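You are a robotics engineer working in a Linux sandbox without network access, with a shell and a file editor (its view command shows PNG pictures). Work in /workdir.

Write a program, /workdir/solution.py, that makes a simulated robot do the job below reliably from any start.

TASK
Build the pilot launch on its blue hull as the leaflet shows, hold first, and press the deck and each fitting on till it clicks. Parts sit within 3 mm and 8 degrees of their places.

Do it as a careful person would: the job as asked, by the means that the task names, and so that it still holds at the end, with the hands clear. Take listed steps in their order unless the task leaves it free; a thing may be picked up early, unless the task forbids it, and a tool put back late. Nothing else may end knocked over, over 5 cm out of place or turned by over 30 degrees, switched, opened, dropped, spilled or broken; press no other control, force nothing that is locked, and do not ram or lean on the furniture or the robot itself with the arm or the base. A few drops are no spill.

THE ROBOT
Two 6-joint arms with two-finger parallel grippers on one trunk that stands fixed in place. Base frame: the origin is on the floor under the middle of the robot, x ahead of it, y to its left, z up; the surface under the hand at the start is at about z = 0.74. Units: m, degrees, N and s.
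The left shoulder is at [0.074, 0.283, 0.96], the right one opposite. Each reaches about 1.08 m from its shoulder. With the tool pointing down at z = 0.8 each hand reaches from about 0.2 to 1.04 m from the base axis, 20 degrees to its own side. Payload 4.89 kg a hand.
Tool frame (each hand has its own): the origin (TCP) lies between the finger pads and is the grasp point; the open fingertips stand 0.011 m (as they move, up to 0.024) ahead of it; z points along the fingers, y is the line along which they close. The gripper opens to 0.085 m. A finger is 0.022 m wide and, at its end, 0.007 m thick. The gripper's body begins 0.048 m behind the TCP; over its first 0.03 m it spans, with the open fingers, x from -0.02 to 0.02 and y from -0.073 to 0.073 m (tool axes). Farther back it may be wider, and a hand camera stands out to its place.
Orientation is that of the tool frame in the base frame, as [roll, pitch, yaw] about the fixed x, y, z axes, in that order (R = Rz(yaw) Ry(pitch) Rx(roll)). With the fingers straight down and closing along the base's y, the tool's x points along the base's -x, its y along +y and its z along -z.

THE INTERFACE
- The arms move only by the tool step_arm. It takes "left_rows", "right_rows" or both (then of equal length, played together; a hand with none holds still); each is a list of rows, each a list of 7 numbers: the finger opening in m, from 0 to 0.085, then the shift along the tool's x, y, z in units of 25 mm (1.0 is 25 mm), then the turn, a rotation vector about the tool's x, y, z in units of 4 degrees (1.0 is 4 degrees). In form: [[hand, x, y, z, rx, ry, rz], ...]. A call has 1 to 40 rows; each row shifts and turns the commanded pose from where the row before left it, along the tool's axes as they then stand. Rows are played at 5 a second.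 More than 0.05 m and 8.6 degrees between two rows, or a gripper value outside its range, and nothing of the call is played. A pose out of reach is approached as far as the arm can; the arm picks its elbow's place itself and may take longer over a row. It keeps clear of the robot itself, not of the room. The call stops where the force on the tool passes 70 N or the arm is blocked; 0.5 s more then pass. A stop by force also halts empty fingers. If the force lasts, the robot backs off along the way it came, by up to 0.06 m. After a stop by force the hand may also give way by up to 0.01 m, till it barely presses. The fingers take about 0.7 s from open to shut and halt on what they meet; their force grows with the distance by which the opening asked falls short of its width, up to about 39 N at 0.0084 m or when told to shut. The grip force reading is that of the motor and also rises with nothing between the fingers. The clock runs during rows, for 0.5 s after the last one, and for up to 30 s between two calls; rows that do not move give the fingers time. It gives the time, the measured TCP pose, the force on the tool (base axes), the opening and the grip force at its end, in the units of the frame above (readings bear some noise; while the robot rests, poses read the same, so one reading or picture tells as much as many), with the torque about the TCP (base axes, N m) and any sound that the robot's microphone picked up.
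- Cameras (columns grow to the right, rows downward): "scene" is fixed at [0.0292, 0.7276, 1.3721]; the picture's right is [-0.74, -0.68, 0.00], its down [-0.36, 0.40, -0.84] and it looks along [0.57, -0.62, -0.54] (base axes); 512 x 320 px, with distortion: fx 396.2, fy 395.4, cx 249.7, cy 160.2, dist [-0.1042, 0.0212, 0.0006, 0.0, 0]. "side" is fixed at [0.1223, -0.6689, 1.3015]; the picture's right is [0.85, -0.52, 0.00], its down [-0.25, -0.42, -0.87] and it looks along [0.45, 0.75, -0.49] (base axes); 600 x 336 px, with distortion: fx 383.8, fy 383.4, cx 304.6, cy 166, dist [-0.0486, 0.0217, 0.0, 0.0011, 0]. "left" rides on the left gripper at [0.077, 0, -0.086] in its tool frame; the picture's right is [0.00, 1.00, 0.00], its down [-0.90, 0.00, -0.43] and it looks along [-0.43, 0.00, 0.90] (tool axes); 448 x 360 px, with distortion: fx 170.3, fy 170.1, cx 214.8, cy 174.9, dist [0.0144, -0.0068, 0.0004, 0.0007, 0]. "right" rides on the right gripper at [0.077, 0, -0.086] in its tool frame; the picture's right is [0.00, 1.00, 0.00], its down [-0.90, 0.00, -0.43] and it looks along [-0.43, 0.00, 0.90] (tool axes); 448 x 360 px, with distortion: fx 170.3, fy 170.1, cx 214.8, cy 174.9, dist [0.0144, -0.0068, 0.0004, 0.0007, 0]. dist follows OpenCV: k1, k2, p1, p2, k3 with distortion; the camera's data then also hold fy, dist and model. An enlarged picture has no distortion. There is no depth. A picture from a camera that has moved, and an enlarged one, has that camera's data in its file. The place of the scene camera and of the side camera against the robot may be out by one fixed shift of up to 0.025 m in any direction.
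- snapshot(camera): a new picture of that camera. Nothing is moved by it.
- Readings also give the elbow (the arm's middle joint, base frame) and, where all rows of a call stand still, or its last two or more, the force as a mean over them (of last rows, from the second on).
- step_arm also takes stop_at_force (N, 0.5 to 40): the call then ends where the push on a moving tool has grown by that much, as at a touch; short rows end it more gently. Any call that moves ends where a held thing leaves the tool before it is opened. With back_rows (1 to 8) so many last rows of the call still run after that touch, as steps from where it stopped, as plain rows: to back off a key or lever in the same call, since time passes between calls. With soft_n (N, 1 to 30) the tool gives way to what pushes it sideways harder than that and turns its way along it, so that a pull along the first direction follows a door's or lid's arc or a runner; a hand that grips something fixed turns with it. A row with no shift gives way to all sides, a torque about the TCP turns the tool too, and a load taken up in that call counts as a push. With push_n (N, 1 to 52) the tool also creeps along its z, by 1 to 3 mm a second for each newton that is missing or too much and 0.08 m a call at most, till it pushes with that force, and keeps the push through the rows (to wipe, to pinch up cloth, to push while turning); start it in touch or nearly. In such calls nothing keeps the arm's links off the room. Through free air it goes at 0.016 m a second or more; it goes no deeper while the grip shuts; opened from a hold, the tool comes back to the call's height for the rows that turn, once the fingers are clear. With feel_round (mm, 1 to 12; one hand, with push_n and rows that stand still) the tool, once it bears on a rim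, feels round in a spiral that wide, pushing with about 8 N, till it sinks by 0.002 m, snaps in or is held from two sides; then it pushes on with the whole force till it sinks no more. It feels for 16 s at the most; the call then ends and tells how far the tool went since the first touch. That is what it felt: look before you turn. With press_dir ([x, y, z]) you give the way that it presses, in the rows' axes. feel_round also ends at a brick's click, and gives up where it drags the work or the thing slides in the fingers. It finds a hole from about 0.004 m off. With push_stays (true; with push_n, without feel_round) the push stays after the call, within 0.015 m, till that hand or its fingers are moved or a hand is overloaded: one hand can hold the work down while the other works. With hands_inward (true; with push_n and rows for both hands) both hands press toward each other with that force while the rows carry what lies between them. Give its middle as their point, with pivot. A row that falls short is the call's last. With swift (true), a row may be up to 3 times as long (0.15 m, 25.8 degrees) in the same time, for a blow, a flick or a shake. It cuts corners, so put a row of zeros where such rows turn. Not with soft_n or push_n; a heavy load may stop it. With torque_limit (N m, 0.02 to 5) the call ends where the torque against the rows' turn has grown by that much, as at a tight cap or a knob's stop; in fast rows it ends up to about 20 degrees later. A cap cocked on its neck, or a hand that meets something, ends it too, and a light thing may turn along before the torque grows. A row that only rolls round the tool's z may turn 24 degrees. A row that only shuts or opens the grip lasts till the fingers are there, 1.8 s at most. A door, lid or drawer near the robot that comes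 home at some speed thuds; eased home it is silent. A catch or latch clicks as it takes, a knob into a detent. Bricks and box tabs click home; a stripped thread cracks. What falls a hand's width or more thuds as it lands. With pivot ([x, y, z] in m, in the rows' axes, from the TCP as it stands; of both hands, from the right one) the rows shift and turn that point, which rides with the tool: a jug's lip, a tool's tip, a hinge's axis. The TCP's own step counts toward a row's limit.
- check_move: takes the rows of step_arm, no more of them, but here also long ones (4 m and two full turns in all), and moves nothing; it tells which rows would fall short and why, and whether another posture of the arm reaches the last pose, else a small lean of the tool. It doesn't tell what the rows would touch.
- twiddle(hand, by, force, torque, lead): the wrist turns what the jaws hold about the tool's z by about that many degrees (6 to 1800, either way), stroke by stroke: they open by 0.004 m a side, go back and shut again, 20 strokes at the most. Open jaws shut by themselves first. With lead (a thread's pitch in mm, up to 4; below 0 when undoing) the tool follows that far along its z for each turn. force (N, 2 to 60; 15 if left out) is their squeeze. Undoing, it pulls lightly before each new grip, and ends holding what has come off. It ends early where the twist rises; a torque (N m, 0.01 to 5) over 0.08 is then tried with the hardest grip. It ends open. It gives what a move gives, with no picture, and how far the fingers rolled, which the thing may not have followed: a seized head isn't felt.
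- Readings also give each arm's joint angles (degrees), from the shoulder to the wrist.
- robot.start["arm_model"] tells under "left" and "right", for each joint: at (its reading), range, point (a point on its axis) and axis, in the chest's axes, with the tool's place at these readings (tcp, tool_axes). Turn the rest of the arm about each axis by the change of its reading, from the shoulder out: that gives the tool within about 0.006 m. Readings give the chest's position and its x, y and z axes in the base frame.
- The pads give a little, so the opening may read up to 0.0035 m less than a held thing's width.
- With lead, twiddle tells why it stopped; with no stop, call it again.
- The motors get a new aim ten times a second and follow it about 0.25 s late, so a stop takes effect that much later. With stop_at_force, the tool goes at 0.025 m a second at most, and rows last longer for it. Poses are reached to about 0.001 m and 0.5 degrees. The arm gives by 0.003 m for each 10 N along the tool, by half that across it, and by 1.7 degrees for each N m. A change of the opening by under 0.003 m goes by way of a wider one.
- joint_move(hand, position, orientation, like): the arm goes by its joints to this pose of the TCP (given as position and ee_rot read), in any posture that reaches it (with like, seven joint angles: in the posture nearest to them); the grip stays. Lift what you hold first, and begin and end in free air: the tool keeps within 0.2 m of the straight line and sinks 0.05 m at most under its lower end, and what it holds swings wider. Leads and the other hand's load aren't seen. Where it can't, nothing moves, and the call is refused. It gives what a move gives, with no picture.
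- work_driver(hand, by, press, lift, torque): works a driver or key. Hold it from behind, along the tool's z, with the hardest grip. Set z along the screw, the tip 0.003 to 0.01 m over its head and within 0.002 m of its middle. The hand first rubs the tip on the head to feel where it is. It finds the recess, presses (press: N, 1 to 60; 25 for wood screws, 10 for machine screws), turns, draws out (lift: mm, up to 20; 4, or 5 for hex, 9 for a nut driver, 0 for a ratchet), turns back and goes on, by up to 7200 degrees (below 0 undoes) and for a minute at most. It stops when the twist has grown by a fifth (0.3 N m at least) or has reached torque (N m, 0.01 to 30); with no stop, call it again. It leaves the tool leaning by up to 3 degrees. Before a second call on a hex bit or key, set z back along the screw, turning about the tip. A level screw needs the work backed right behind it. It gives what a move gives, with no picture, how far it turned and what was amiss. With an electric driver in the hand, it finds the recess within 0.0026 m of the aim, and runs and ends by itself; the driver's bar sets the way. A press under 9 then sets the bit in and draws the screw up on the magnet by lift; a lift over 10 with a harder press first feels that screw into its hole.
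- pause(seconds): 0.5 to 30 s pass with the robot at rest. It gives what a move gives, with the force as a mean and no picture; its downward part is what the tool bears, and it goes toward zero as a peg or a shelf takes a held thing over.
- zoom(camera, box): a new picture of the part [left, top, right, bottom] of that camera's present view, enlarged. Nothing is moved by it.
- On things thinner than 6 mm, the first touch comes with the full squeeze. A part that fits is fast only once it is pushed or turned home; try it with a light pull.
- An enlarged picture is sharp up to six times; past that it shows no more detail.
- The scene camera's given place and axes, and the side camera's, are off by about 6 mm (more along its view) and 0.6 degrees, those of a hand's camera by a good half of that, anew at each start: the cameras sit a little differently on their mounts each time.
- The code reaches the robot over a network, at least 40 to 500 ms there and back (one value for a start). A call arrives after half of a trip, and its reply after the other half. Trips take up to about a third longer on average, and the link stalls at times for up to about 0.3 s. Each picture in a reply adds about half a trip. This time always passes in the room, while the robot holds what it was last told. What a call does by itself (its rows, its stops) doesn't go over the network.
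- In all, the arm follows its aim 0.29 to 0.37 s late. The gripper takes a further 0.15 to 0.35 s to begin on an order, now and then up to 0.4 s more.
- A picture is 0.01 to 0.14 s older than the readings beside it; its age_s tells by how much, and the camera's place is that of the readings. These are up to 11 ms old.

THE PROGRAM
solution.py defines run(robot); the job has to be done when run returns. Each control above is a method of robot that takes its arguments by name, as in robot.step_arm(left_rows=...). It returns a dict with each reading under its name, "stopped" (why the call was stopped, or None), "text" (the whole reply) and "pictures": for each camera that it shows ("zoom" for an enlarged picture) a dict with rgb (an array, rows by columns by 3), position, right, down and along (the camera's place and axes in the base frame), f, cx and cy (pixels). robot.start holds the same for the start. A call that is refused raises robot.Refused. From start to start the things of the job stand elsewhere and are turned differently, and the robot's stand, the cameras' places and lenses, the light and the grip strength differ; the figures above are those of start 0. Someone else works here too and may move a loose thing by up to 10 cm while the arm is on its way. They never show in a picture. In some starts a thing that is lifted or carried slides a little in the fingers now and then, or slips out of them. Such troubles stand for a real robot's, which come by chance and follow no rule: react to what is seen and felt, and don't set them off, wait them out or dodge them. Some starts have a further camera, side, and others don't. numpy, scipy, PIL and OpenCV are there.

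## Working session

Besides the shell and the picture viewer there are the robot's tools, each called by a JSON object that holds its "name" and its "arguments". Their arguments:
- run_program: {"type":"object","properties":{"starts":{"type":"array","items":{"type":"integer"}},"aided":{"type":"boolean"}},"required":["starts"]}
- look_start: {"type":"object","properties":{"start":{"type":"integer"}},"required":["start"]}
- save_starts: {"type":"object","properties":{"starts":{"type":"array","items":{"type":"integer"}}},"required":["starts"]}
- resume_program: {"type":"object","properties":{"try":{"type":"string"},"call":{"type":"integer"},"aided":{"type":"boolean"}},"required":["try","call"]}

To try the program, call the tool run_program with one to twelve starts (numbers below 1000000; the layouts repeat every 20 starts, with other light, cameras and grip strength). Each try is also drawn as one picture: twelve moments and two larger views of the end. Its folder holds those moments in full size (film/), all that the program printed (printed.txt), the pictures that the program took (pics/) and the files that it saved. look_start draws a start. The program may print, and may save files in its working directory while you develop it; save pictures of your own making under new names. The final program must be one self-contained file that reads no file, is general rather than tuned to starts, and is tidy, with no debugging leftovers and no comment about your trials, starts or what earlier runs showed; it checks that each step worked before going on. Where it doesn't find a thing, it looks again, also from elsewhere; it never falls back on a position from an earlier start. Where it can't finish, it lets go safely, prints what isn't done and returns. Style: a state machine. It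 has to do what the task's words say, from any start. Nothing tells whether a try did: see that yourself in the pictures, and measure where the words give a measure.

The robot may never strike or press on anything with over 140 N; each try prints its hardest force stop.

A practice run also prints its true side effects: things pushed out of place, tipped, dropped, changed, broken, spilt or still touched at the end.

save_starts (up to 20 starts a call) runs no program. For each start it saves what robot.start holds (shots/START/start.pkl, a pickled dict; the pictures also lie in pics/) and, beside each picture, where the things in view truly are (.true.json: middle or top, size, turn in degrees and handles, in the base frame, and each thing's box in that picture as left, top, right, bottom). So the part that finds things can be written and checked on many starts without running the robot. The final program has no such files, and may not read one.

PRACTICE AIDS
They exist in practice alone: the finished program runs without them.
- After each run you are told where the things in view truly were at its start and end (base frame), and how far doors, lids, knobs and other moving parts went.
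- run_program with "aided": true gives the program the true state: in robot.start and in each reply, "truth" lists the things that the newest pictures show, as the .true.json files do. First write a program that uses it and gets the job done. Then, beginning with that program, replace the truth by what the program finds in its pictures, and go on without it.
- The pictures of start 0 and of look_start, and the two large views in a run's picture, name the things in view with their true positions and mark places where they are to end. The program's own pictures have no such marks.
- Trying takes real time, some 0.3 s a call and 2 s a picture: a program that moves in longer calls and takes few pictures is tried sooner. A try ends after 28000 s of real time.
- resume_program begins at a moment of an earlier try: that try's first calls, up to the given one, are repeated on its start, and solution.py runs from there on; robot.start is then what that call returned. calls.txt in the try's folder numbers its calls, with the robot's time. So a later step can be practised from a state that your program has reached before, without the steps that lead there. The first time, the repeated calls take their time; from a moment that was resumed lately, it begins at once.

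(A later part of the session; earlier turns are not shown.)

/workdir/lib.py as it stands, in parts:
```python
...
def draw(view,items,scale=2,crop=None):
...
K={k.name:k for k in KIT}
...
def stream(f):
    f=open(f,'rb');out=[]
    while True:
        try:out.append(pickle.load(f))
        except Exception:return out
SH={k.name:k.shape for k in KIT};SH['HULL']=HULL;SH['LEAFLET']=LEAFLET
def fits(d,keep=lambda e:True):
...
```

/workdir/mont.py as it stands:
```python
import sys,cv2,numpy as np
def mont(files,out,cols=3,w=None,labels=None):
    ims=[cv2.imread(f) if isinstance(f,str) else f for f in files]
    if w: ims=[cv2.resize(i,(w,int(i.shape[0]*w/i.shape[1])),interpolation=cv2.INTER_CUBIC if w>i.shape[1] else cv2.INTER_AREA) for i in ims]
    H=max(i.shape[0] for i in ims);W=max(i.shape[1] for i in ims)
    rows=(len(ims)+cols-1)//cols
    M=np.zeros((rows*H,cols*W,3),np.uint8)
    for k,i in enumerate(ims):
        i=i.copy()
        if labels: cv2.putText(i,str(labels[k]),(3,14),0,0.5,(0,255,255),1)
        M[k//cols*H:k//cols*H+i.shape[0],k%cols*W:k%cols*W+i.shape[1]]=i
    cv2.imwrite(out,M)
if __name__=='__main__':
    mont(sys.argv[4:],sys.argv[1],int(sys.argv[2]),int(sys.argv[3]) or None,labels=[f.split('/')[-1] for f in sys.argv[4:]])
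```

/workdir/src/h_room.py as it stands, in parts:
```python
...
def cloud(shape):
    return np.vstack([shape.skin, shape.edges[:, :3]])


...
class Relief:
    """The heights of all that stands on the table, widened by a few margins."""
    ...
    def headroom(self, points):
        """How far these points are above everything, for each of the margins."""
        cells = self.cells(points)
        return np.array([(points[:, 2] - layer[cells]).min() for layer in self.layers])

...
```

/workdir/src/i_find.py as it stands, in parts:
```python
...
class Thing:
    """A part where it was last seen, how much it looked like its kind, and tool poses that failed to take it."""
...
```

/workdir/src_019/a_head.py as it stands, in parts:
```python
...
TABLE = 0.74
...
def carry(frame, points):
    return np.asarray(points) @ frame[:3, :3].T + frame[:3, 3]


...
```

View /workdir/pics/m.png

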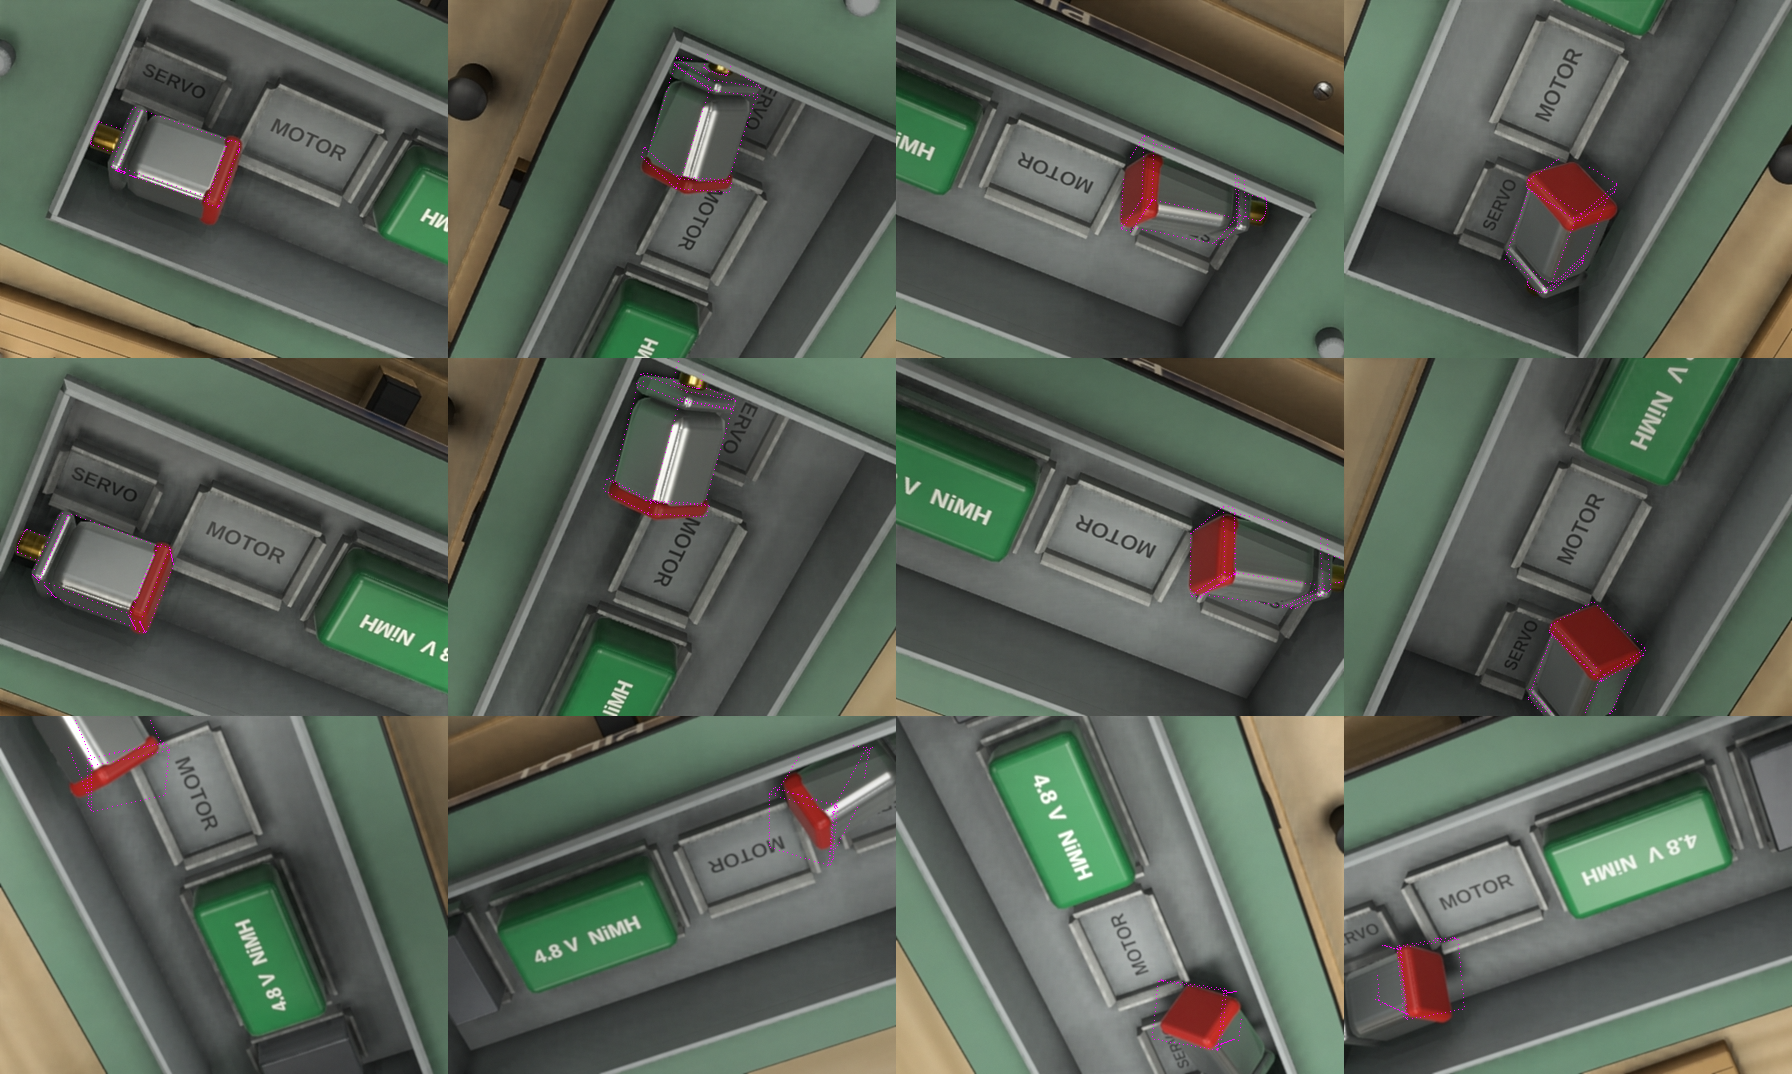

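```bash
cd /workdir && cat src/d_view.py src/b_shape.py && cat > t41.py <<'E'
from lib import *
ims=[]
for d,ns in (('020_start13',(452,566)),('020_start9',(1469,))):
  for n in ns:
    E=fits('runs/'+d,lambda e:e['fn'] in('fit_resting','pinpoint') and e['views'] and n<=e['views'][0]['n']<n+7)
    seen=set()
    for e in E:
        v=e['view']
        if v.n in seen:continue
        seen.add(v.n);ims.append(draw(v,[(e['k'].shape,e['frame'])],1));print(d,v.n,e['fn'])
mont(ims,'pics/m.png',4)
E
python3 t41.py
```

```text
# ---------------------------------------------------------------- pictures

CAMERA = pose((0.077, 0, -0.086), np.column_stack([(0, 1, 0), unit(np.array([-0.9028, 0, -0.43])),
                                                    unit(np.array([-0.43, 0, 0.9028]))]))


class View:
    """An enlarged picture of a hand camera, with the camera's place and the known bodies that it may show."""

    def __init__(self, picture, tool, mount, bodies=()):
        self.tool, self.frame, self.bodies = tool, tool @ CAMERA @ mount, list(bodies)
        self.f, self.centre = picture["f"], np.array([picture["cx"], picture["cy"]])
        self.rgb = np.asarray(picture["rgb"])
        self.size = np.array(self.rgb.shape[1::-1])
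        root = np.sqrt(self.rgb.astype(np.float32) + 12)
        self.smooth = cv2.GaussianBlur(root / root.mean(), (0, 0), 0.9)

    @property
    def eye(self):
        return self.frame[:3, 3]

    def project(self, points):
        local = (np.asarray(points) - self.eye) @ self.frame[:3, :3]
        return self.centre + self.f * local[..., :2] / np.maximum(local[..., 2:], 1e-3)

    def on_level(self, pixels, height):
        """Where the rays through these pixels meet a level plane."""
        local = (np.asarray(pixels, float) - self.centre) / self.f
        rays = local @ self.frame[:3, :2].T + self.frame[:3, 2]
        return self.eye + rays * (height - self.eye[2]) / np.minimum(rays[..., 2:], -1e-3)

    def inside(self, pixels, margin=2):
        return ((pixels >= margin) & (pixels <= self.size - 1 - margin)).all(-1)

    def shows(self, points, margin=2):
        shown = self.inside(self.project(points), margin)
        for shape, frame in self.bodies:
            if shown.any():
                back = inverse(frame)
                shown[shown] = ~shape.hides(carry(back, points[shown]), carry(back, self.eye))
        return shown

    def paint(self, bodies):
        """The depth and the tone of these bodies at each pixel; the bare table is left infinitely deep."""
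        depths, tones = np.full(self.size[::-1], np.inf, np.float32), np.zeros(self.size[::-1], np.uint8)
        for shape, frame in bodies:
            camera = inverse(frame) @ self.frame
            for solid in shape.solids:
                corners = carry(frame, solid.corners)
                planes = solid.planes[solid.planes @ camera[:, 3] > 0] @ camera
                if ((corners - self.eye) @ self.frame[:3, 2]).min() < 0.01 or not len(planes):
                    continue
                border = cv2.convexHull(self.project(corners).round().astype(np.int32))
                rows, columns = np.nonzero(cv2.fillConvexPoly(np.zeros_like(tones), border, 1))
                slopes = (np.column_stack([columns, rows]) - self.centre) / self.f @ planes[:, :2].T + planes[:, 2]
                depth = (planes[:, 3] / np.maximum(-slopes, 1e-6)).max(1)
                nearer = depth < depths[rows, columns]
                pixels = rows[nearer], columns[nearer]
                depths[pixels], tones[pixels] = depth[nearer], TONE_NUMBER[solid.tone]
        return depths, tones

    def outline(self, shape, frame, whole=False):
        """The shape's edge points, whole or as far as they show; their pixels, normals and lengths in pixels."""
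        points, directions, lengths = shape.outline(carry(inverse(frame), self.eye))
        points, directions = carry(frame, points), directions @ frame[:3, :3].T
        keep = slice(None) if whole else self.shows(points)
        points, directions, lengths = points[keep], directions[keep], lengths[keep]
        pixels = self.project(points)
        steps = self.project(points + directions * lengths[:, None]) - pixels
        return points, pixels, unit(steps) @ np.array([[0, -1.0], [1.0, 0]]), np.linalg.norm(steps, axis=1)

    def edge_offsets(self, pixels, normals, reach):
        """Offset along each normal to the most likely edge within reach pixels, and how clear that edge is."""
        half = int(2.5 * reach) + 3
        steps = np.arange(-half, half + 1.0)
        line = pixels[:, None] + steps[None, :, None] * normals[:, None]
        sideways = normals[:, None, ::-1] * (1.5, -1.5)
        profile = sum(cv2.remap(self.smooth, (line + k * sideways).astype(np.float32), None, cv2.INTER_LINEAR,
                                borderMode=cv2.BORDER_REPLICATE) for k in (-1, 0, 1)) / 3
        slope = np.linalg.norm(profile[:, 2:] - profile[:, :-2], axis=2) / 2
        before, here, after = slope[:, :-2], slope[:, 1:-1], slope[:, 2:]
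        place = steps[2:-2] + (0.5 * (before - after) / np.minimum(before - 2 * here + after, -1e-9)).clip(-1, 1)
        clear = ((here >= before) & (here > after)) * here ** 2 / (here ** 2 + 0.03 ** 2)
        best = (clear * np.sqrt(here) * np.exp(-0.5 * (place / reach) ** 2)).argmax(1)
        rows = np.arange(len(pixels))
        return place[rows, best], clear[rows, best]

    def measure(self, shape, frame, reach):
        """Edge points, how their pixel offsets change as they move, these offsets, their clearness and lengths."""
        points, pixels, normals, lengths = self.outline(shape, frame)
        if not len(points):
            return points, points, lengths, lengths, lengths
        offsets, clear = self.edge_offsets(pixels, normals, reach)
        depth = (points - self.eye) @ self.frame[:3, 2]
        local = np.column_stack([self.f * normals, -((pixels - self.centre) * normals).sum(1)])
        return points, local @ self.frame[:3, :3].T / depth[:, None], offsets, clear, lengths


def leverage(points, pulls, frame):
    """How the offsets of edge points change with a twist about the frame's axes."""
    axes = frame[:3, :3]
    return np.hstack([pulls @ axes, np.radians(np.cross(points - frame[:3, 3], pulls) @ axes)])


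def robust_step(rows, offsets, weights, scale, spread, so_far):
    """Least-squares step that discounts outliers and keeps the total change within its likely spread."""
    step = np.zeros(rows.shape[1])
    for width in (2.0, 1.4, 1.0, 0.7, 0.7):
        trust = weights / (1 + ((offsets - rows @ step) / (width * scale)) ** 2) ** 2
        scaled = rows * spread
        normal = scaled.T @ (scaled * trust[:, None]) + np.eye(len(spread))
        step = spread * np.linalg.solve(normal, scaled.T @ (trust * offsets) - so_far / spread)
    return step


# ---------------------------------------------------------------- shapes

class Solid:
    """A convex body of one colour, given by its corners in mm."""

    def __init__(self, corners, tone, fillet=0.0):
        self.corners = np.asarray(corners, float) * MM
        self.tone, self.fillet = tone, fillet * MM
        self.mesh = ConvexHull(self.corners)
        self.planes = np.unique(self.mesh.equations.round(7), axis=0)

    def edge_samples(self, spacing):
        """Rows of point, direction, both face normals, length and fillet along every edge."""
        rows = []
        normals = self.mesh.equations[:, :3]
        for face, neighbours in enumerate(self.mesh.neighbors):
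            for k, other in enumerate(neighbours):
                if other < face or normals[face] @ normals[other] > 0.9999:
                    continue
                a, b = self.corners[np.delete(self.mesh.simplices[face], k)]
                length = np.linalg.norm(b - a)
                count = max(1, round(length / spacing))
                fillet = self.fillet if normals[face] @ normals[other] < 0.2 else 0.0
                for share in (np.arange(count) + 0.5) / count:
                    rows.append([*(a + share * (b - a)), *((b - a) / length), *normals[face], *normals[other],
                                 length / count, fillet])
        return np.array(rows)

    def skin_samples(self, spacing):
        """Evenly strewn points of the surface and their normals."""
        triangles = self.corners[self.mesh.simplices]
        sides = triangles[:, 1:] - triangles[:, :1]
        areas = np.cumsum(np.linalg.norm(np.cross(sides[:, 0], sides[:, 1]), axis=1) / 2)
        count = max(4, int(areas[-1] / spacing ** 2))
        faces = np.searchsorted(areas, (np.arange(count) + 0.5) / count * areas[-1])
        shares = np.outer(np.arange(1, count + 1), [0.754878, 0.569840]) % 1
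        shares = np.where(shares.sum(1, keepdims=True) > 1, 1 - shares, shares)
        points = triangles[faces, 0] + np.einsum("nk,nkd->nd", shares, sides[faces])
        return points, self.mesh.equations[faces, :3]

    def hides(self, points, eye):
        """Whether this body stands between each point and the eye."""
        rays = unit(eye - points)
        depth = (points + 0.5 * MM * rays) @ self.planes[:, :3].T + self.planes[:, 3] + 0.03 * MM
        slope = rays @ self.planes[:, :3].T
        cross = -depth / np.where(np.abs(slope) < 1e-9, 1e-9, slope)
        enter = np.where(slope < -1e-9, cross, 0.0).max(1).clip(0)
        leave = np.where(slope >= -1e-9, cross, np.inf).min(1)
        return enter < np.minimum(leave, np.linalg.norm(eye - points, axis=1) - 0.025)


def block(length, width, bottom, top, tone, x=0.0, y=0.0, fillet=0.0, chamfer=0.0):
    levels = [(bottom, 0.0), (top, chamfer)] + ([(top - chamfer, 0.0)] if chamfer else [])
    return Solid([(x + i * (length / 2 - inset), y + j * (width / 2 - inset), z)
                  for z, inset in levels for i in (-1, 1) for j in (-1, 1)], tone, fillet)


def cushion(length, width, height, radius, tone):
    """A block with well rounded edges."""
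    reach = np.array([length, width, height]) / 2 - radius
    bulge = radius * unit(lattice(1, 1, 1)) + (0, 0, height / 2)
    return Solid((box_corners(-reach, reach)[:, None] + bulge).reshape(-1, 3), tone)


def turned(profile, tone, x=0.0, y=0.0, z=0.0, axis="z", fillet=0.0):
    """A body of revolution from (radius, place along the axis) pairs."""
    angles = np.linspace(0, 2 * np.pi, 32, endpoint=False)
    points = np.array([(r * np.cos(a), r * np.sin(a), h) for r, h in profile for a in angles])
    order = {"z": [0, 1, 2], "y": [0, 2, 1], "x": [2, 0, 1]}[axis]
    return Solid(points[:, order] + (x, y, z), tone, fillet)


def peg(radius, bottom, top, x=0.0, y=0.0, chamfer=1.0):
    return turned([(radius, bottom), (radius, top - chamfer), (radius - chamfer, top)], "grey", x, y)


class Shape:
    """Solids in one frame, with the sample points that pictures are compared with."""

    def __init__(self, solids, spacing=1.5, creases=True):
        self.solids, self.creases = solids, creases
        edges = [solid.edge_samples(spacing * MM) for solid in solids]
        self.edge_owner = np.concatenate([np.full(len(rows), k) for k, rows in enumerate(edges)])
        self.edges = np.vstack(edges)
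        skins = [solid.skin_samples(1.5 * spacing * MM) for solid in solids]
        self.skin_owner = np.concatenate([np.full(len(points), k) for k, (points, _) in enumerate(skins)])
        self.skin = np.vstack([points for points, _ in skins])
        self.skin_normal = np.vstack([normals for _, normals in skins])
        self.corners = np.vstack([solid.corners for solid in self.solids])
        self.low, self.high = self.corners.min(0), self.corners.max(0)
        self.middle = (self.low + self.high) / 2
        self.radius = np.linalg.norm(self.corners - self.middle, axis=1).max()

    def hides(self, points, eye, owners=None):
        hidden = np.zeros(len(points), bool)
        if not (np.linalg.norm(np.cross(unit(points - eye), self.middle - eye), axis=1) < self.radius).any():
            return hidden
        for k, solid in enumerate(self.solids):
            test = ~hidden if owners is None else ~hidden & (owners != k)
            if test.any():
                hidden[test] = solid.hides(points[test], eye)
        return hidden

    def outline(self, eye):
        """Points, directions and lengths of the contours and sharp creases seen from the eye."""
        point, first, second = self.edges[:, :3], self.edges[:, 6:9], self.edges[:, 9:12]
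        facing_first = ((eye - point) * first).sum(1) > 0
        facing_second = ((eye - point) * second).sum(1) > 0
        contour = facing_first != facing_second
        crease = facing_first & facing_second & ((first * second).sum(1) < 0.75) & self.creases
        index = np.flatnonzero(contour | crease)
        index = index[~self.hides(point[index], eye, self.edge_owner[index])]
        rows = self.edges[index]
        bisector = rows[:, 6:9] + rows[:, 9:12]
        outward = unit(np.cross(rows[:, 3:6], eye - rows[:, :3]))
        outward *= np.sign((outward * bisector).sum(1))[:, None]
        outward = np.where(contour[index, None], outward, unit(bisector))
        return rows[:, :3] + rows[:, 13:] * (outward - bisector), rows[:, 3:6], rows[:, 12]

    def face(self, eye):
        """Numbers of the surface points seen from the eye."""
        index = np.flatnonzero((unit(eye - self.skin) * self.skin_normal).sum(1) > 0.25)
        return index[~self.hides(self.skin[index], eye, self.skin_owner[index])]
020_start13 454 pinpoint
020_start13 458 fit_resting
020_start13 568 pinpoint
020_start13 572 fit_resting
020_start9 1469 pinpoint
020_start9 1472 pinpoint
```

View /workdir/pics/m.png

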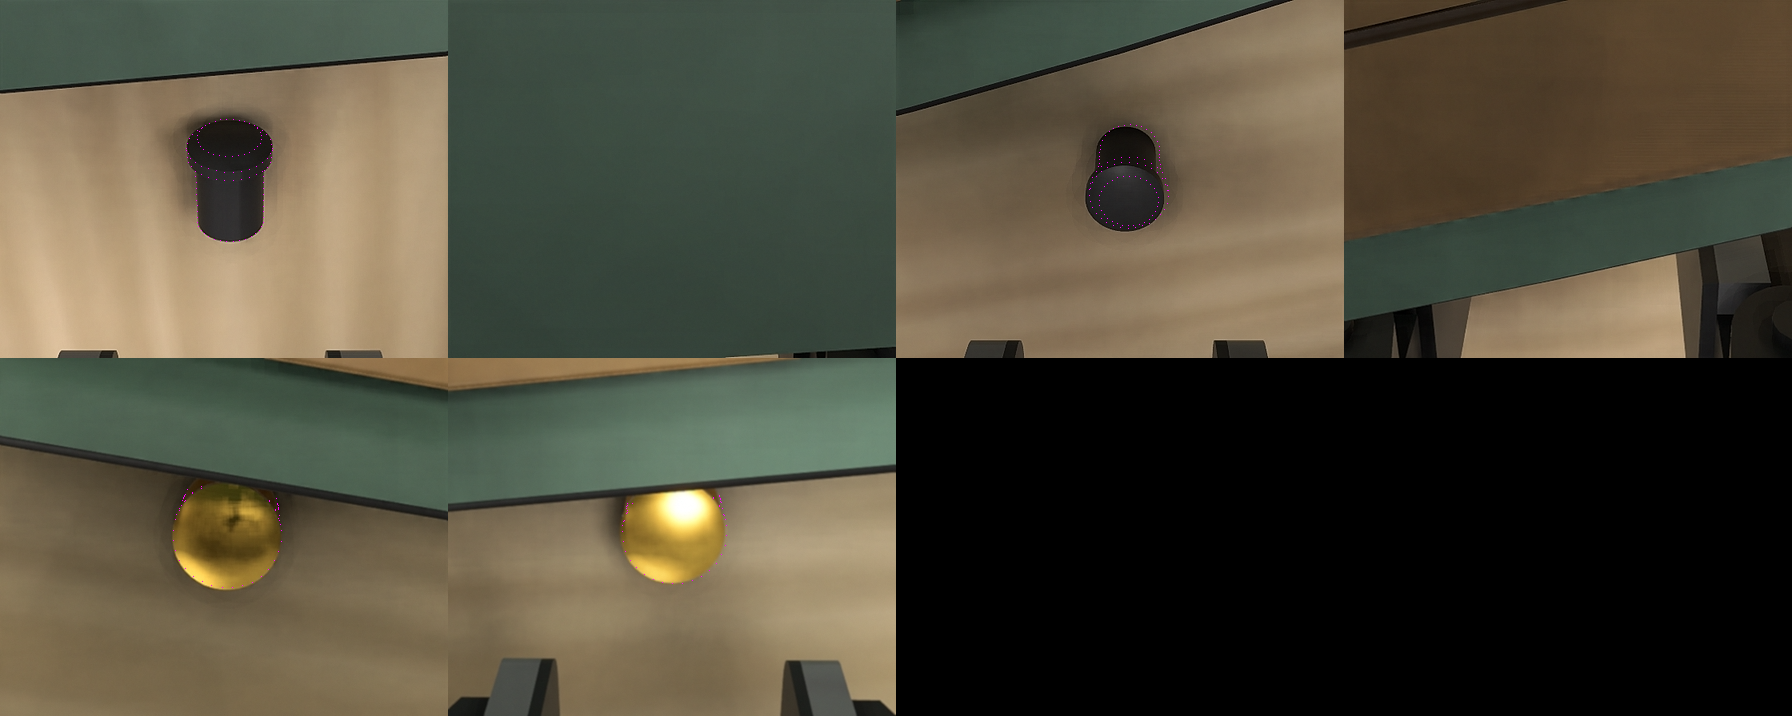

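```bash
cd /workdir && cat t36.py; grep -l "cache_%s\|cache_" *.py; cat dev/log.py; ls -la cache_*; df -h /workdir | tail -1
```

```text
# replay all locate records; prints the settled best match's figures. usage: t36.py part parts
from lib import *
import lib,time
part,parts=map(int,sys.argv[1:3]);R=pickle.load(open('cache_locate.pkl','rb'));keys=[(e['run'],e['views'][0]['n']) for e in R][part::parts];del R
got=[]
_s=lib.settle
def s2(views,m):got[:]=[_s(views,m)];return got[0]
lib.settle=s2
for i in range(0,len(keys),25):
  for e in cache('locate',lambda e:(e['run'],e['views'][0]['n']) in keys[i:i+25] and (len(sys.argv)<4 or e['kind'] in sys.argv[3:])):
    t0=time.time();t=locate(e['views'],e['tint'],Thing(e['k'],e['frame']),Relief(e['views'][0].bodies[1:]));b=got[0];P=[Colours(v,e['tint']) for v in e['views']]
    print(e['run'],e['n'],e['kind'].replace(' ','_'),'old',int(bool(e['out'])),'new',int(bool(t)),'met %.2f worth %.2f tone %.2f'%(b.met,b.worth(P),share_in_tone(P,b.thing)),(b.thing.middle*1e3).round(),b.thing.frame[2,:3].round(2),'%.0fs'%(time.time()-t0),'%.0f'%apart(e['out'][0],b.thing.frame)[1] if e['out'] else '',flush=True)
lib.py
t34.py
t36.py


import pickle as _pickle, traceback as _tb, time as _time
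_T=[0.0]
_ev=open('events.txt','w')
def _say(*a):
    _ev.write(' '.join(str(x) for x in a)+'\n');_ev.flush()
def _r(v,n=1):return '['+' '.join('%.*f'%(n,x) for x in v)+']'
def _th(t):return '%s %s up%s like %.2f'%(t.kind.name,_r(t.middle,3),_r(t.frame[2,:3],2),t.likeness)
class _Logged:
    def __init__(s,robot):
        s._r=robot;s.start=robot.start;s.Refused=robot.Refused;s.n=0
        s._f=open('log.pkl','wb');_pickle.dump(('start',{},dict(robot.start)),s._f)
    def __getattr__(s,name):
        def call(**kw):
            s.n+=1
            try:r=getattr(s._r,name)(**kw)
            except s._r.Refused as e:
                _pickle.dump((name,kw,('refused',str(e))),s._f);s._f.flush();print('REFUSED',name,e);raise
            d=dict(r)
            if name not in('zoom','snapshot'):d.pop('pictures',None)
            _pickle.dump((name,kw,d),s._f);s._f.flush();_T[0]=r.get('time_s',_T[0])
            if name=='step_arm':
                h='left' if 'left_rows' in kw else 'right';o={k:v for k,v in kw.items() if not k.endswith('rows') and k!='press_dir'}
                x=[l[:90] for l in r['text'].split('\n') if not l.startswith(('left_','right_','chest','time_s',h+' joints'))]
                _say('     #%d'%s.n,h[0],len(kw[h+'_rows']),o,_r(np.array(r[h+'_position'])*1e3),'F',_r(r.get(h+'_mean force') or r[h+'_contact_force']),'gap %.1f'%(r[h+'_finger_gap']*1e3),*x)
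            elif r.get('heard'):_say('     heard in picture:',r['heard'])
            return r
        return call
_fits=open('fits.pkl','wb');_B=[None,''];_depth=[0]
_look=Arm.look
def _look2(self,points,bodies=()):
    v=_look(self,points,bodies)
    v.rec=dict(n=self.robot.n,tool=v.tool,cam=v.frame,gap=self.gap,tint=self.tint,hand=self.hand,bodies=[(_NAME[id(s)],f) for s,f in bodies]);return v
Arm.look=_look2
_NAME={id(k.shape):k.name for k in KIT};_NAME[id(HULL)]='HULL';_NAME[id(LEAFLET)]='LEAFLET'
def _dump(name,views,thing,out):
    _pickle.dump(dict(state=_B[1],fn=name,kind=thing.kind.name,frame=thing.frame,out=out,views=[v.rec for v in views]),_fits);_fits.flush()
_rest=fit_resting
def fit_resting(view,thing,reach):
    m=_rest(view,thing,reach)
    if not _depth[0]:
        _say('     fit_resting',thing.kind.name,'d',_r((m.thing.middle-thing.middle)@view.tool[:3,:3]*1e3),'%.1f'%apart(thing.frame,m.thing.frame)[1],'met %.2f'%m.met)
        _dump('fit_resting',[view],thing,(m.thing.frame,m.met))
    return m
_pin=pinpoint
def pinpoint(view,tint,thing):
    _depth[0]+=1;out=_pin(view,tint,thing);_depth[0]-=1
    _dump('pinpoint',[view],thing,out if out is None else (out,1))
    _say('     pinpoint','GONE' if out is None else 'moved %.1f mm %.0f deg'%(apart(thing.frame,out)[0]*1e3,apart(thing.frame,out)[1]));return out
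_loc=locate
def locate(views,tint,guess,relief):
    t=_time.process_time();out=_loc(views,tint,guess,relief)
    _dump('locate',views,guess,out and (out.frame,1))
    _say('     locate',len(views),'NONE' if out is None else _th(out),'cpu %.0f'%(_time.process_time()-t));return out
_sl=slide_between
def slide_between(a,b,thing):
    out=_sl(a,b,thing);_dump('slide',[a,b],thing,out);_say('     slide %.1f agree %.2f'%(out[0]*1e3,out[1]));return out
_pp=plan_pressing
def plan_pressing(arms,thing,relief):
    out=_pp(arms,thing,relief);_say('     PRESS',thing.kind.name,'NOWAY' if out is None else _r(out[1][:3,3]*1e3));return out
_cal=calibrate
def calibrate(*a):
    out=_cal(*a);_say('     hull',_r(out[0][:3,3],4),'%.2f'%yaw_of(out[0]),'met %.2f'%out[2]);_pickle.dump(out,open('cal.pkl','wb'));return out
_lr=Builder.look_round
def _lr2(self,arm,middle):
    views=_lr(self,arm,middle)
    if _B[1]=='sweep':_dump('sweep',views,Thing(self.missing()[0],pose(middle)),None)
    return views
Builder.look_round=_lr2
_states=open('states.pkl','wb')
def _step(self,state):
    name=state.__name__;_B[:]=self,name;p=self.plan;t=''
    if name=='approach':
        T=p.thing.frame@p.hold;t='%s %s at %s like %.2f cost %.1f lean %.0f/%.0f width %.0f final %s'%(p.thing.kind.name,p.arm.hand,_r(p.thing.middle,3),p.thing.likeness,p.cost,np.linalg.norm(tilt_and_yaw(T)[0]),np.linalg.norm(tilt_and_yaw(p.goal@p.hold)[0]),p.width*1e3,p.to_seat)
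    if name in('insert','set_down'):t='goal '+_r((p.goal@p.hold)[:3,3]*1e3)
    if name=='examine':t=_th(self.lead)
    if name=='sweep':t=_r(self.lead,2)
    if name=='choose' and not self.fitted and not self.tries:_say('     found %d, least like %.2f'%(len(self.loose),min(x.likeness for x in self.loose)))
    _say('%.0fs #%d'%(_T[0],self.robot.n),name,t)
    _pickle.dump(dict(n=self.robot.n,state=name,hull=self.hull,leaflet=self.leaflet,table=self.table,tints=[a.tint for a in self.arms],loose=[(x.kind.name,x.frame,x.likeness) for x in self.loose],fitted=[(x.kind.name,x.frame) for x in self.fitted]),_states);_states.flush()
    if name=='withdraw' and self.hull is not None and not self.holding:_closing(self)
    return state()
def _closing(self):
    arm=self.arms[0];arm.opening=OPEN;ims=[]
    for off,yaw,lean in(((-0.22,0,0.30),0,20),((0,0.0,0.42),0,0)):
        self.travel(arm,stance(arm,self.hull[:3,3]+off,yaw,lean) if lean==0 else tool_at(self.hull[:3,3]+(-0.13,0,0.27),180,-15))
        ims.append(arm.look(carry(self.hull,box_corners((-.17,-.06,.05),(.2,.06,.17)))).rgb[:,:,::-1])
    cv2.imwrite('end.png',np.hstack(ims))
def _loop(self):
    state=self.find_hull
    while state:
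        try:state=_step(self,state)
        except self.robot.Refused as refusal:
            state=self.report if self.trouble else self.give_up(f"a call was refused ({refusal})")
Builder.run=_loop
_run=run
def run(robot):
    try:_run(_Logged(robot))
    except Exception:print(_tb.format_exc());_say(_tb.format_exc())
    print('sim %.0f s, cpu %.0f s'%(_T[0],_time.process_time()))
-rw-r--r-- 1 agent agent 356463123 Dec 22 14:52 cache_fit_resting.pkl
-rw-r--r-- 1 agent agent 393962531 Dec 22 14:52 cache_locate.pkl
-rw-r--r-- 1 agent agent 189391630 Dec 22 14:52 cache_pinpoint.pkl
/dev/vda        252G  7.1G   75G   9% /
```

```bash
cd /workdir && cat t34.py && cat > t42.py <<'E'
from lib import *
A=[]
for d in sorted(glob.glob('runs/01[89]_*')+glob.glob('runs/020_*')):
    for e in stream(d+'/fits.pkl'):
        if e['fn']=='locate' and e['out']:
            k=K[e['kind']];t=Thing(k,e['out'][0]);R=Relief([(SH[n],f) for n,f in e['views'][0]['bodies']])
            a=R.headroom(carry(t.frame,cloud(k.shape)))[1]*1e3;A.append(a)
            if a>0.8:print(d,e['views'][0]['n'],k.name,t.frame[2,:3].round(2),'afloat %.1f bottom %.1f'%(a,(t.bottom-TABLE)*1e3))
print(len(A),np.percentile(A,[5,25,50,75,90,95]))
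E
python3 t42.py | awk '!/radar/ || n++<3'
```

```text
# cache of vision records with pictures
from lib import *
import glob
out=[]
for d in sorted(glob.glob('runs/01[6789]_*')):
    if not os.path.exists(d+'/log.pkl') or not os.path.exists(d+'/fits.pkl'):print('no log',d);continue
    try:E=fits(d,lambda e:e['fn'] in('locate','pinpoint','fit_resting') and e['views'])
    except Exception as x:print(d,x);continue
    RAW={x['views'][0]['n']:x['views'] for x in stream(d+'/fits.pkl') if x['views'] and x['fn'] in('locate','pinpoint','fit_resting')}
    for e in E:
        out.append(dict(run=e['run'],fn=e['fn'],state=e['state'],kind=e['kind'],frame=e['frame'],out=e['out'],
          views=[dict(rgb=v.rgb,f=v.f,centre=v.centre,tool=v.tool,cam=v.frame,n=v.n,tint=v.tint,gap=r['gap'],bodies=r['bodies']) for v,r in zip(e['views'],RAW[e['views'][0].n])]))
    print(d,len(E))
for fn in('locate','pinpoint','fit_resting'):pickle.dump([e for e in out if e['fn']==fn],open('cache_%s.pkl'%fn,'wb'))
runs/019_start2 593 bollard [0. 0. 1.] afloat 0.9 bottom 80.6
runs/020_start5 1592 radar dome [0. 0. 1.] afloat 3.9 bottom 3.9
runs/020_start5 1620 radar dome [0. 0. 1.] afloat 3.9 bottom 3.9
runs/020_start5 1650 radar dome [0. 0. 1.] afloat 4.0 bottom 4.0
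runs/020_start9 450 servo [-0.89  0.45  0.05] afloat 1.1 bottom 59.3
296 [-43.0145  -5.2885  -0.0934  -0.       0.0052   3.8202]
```

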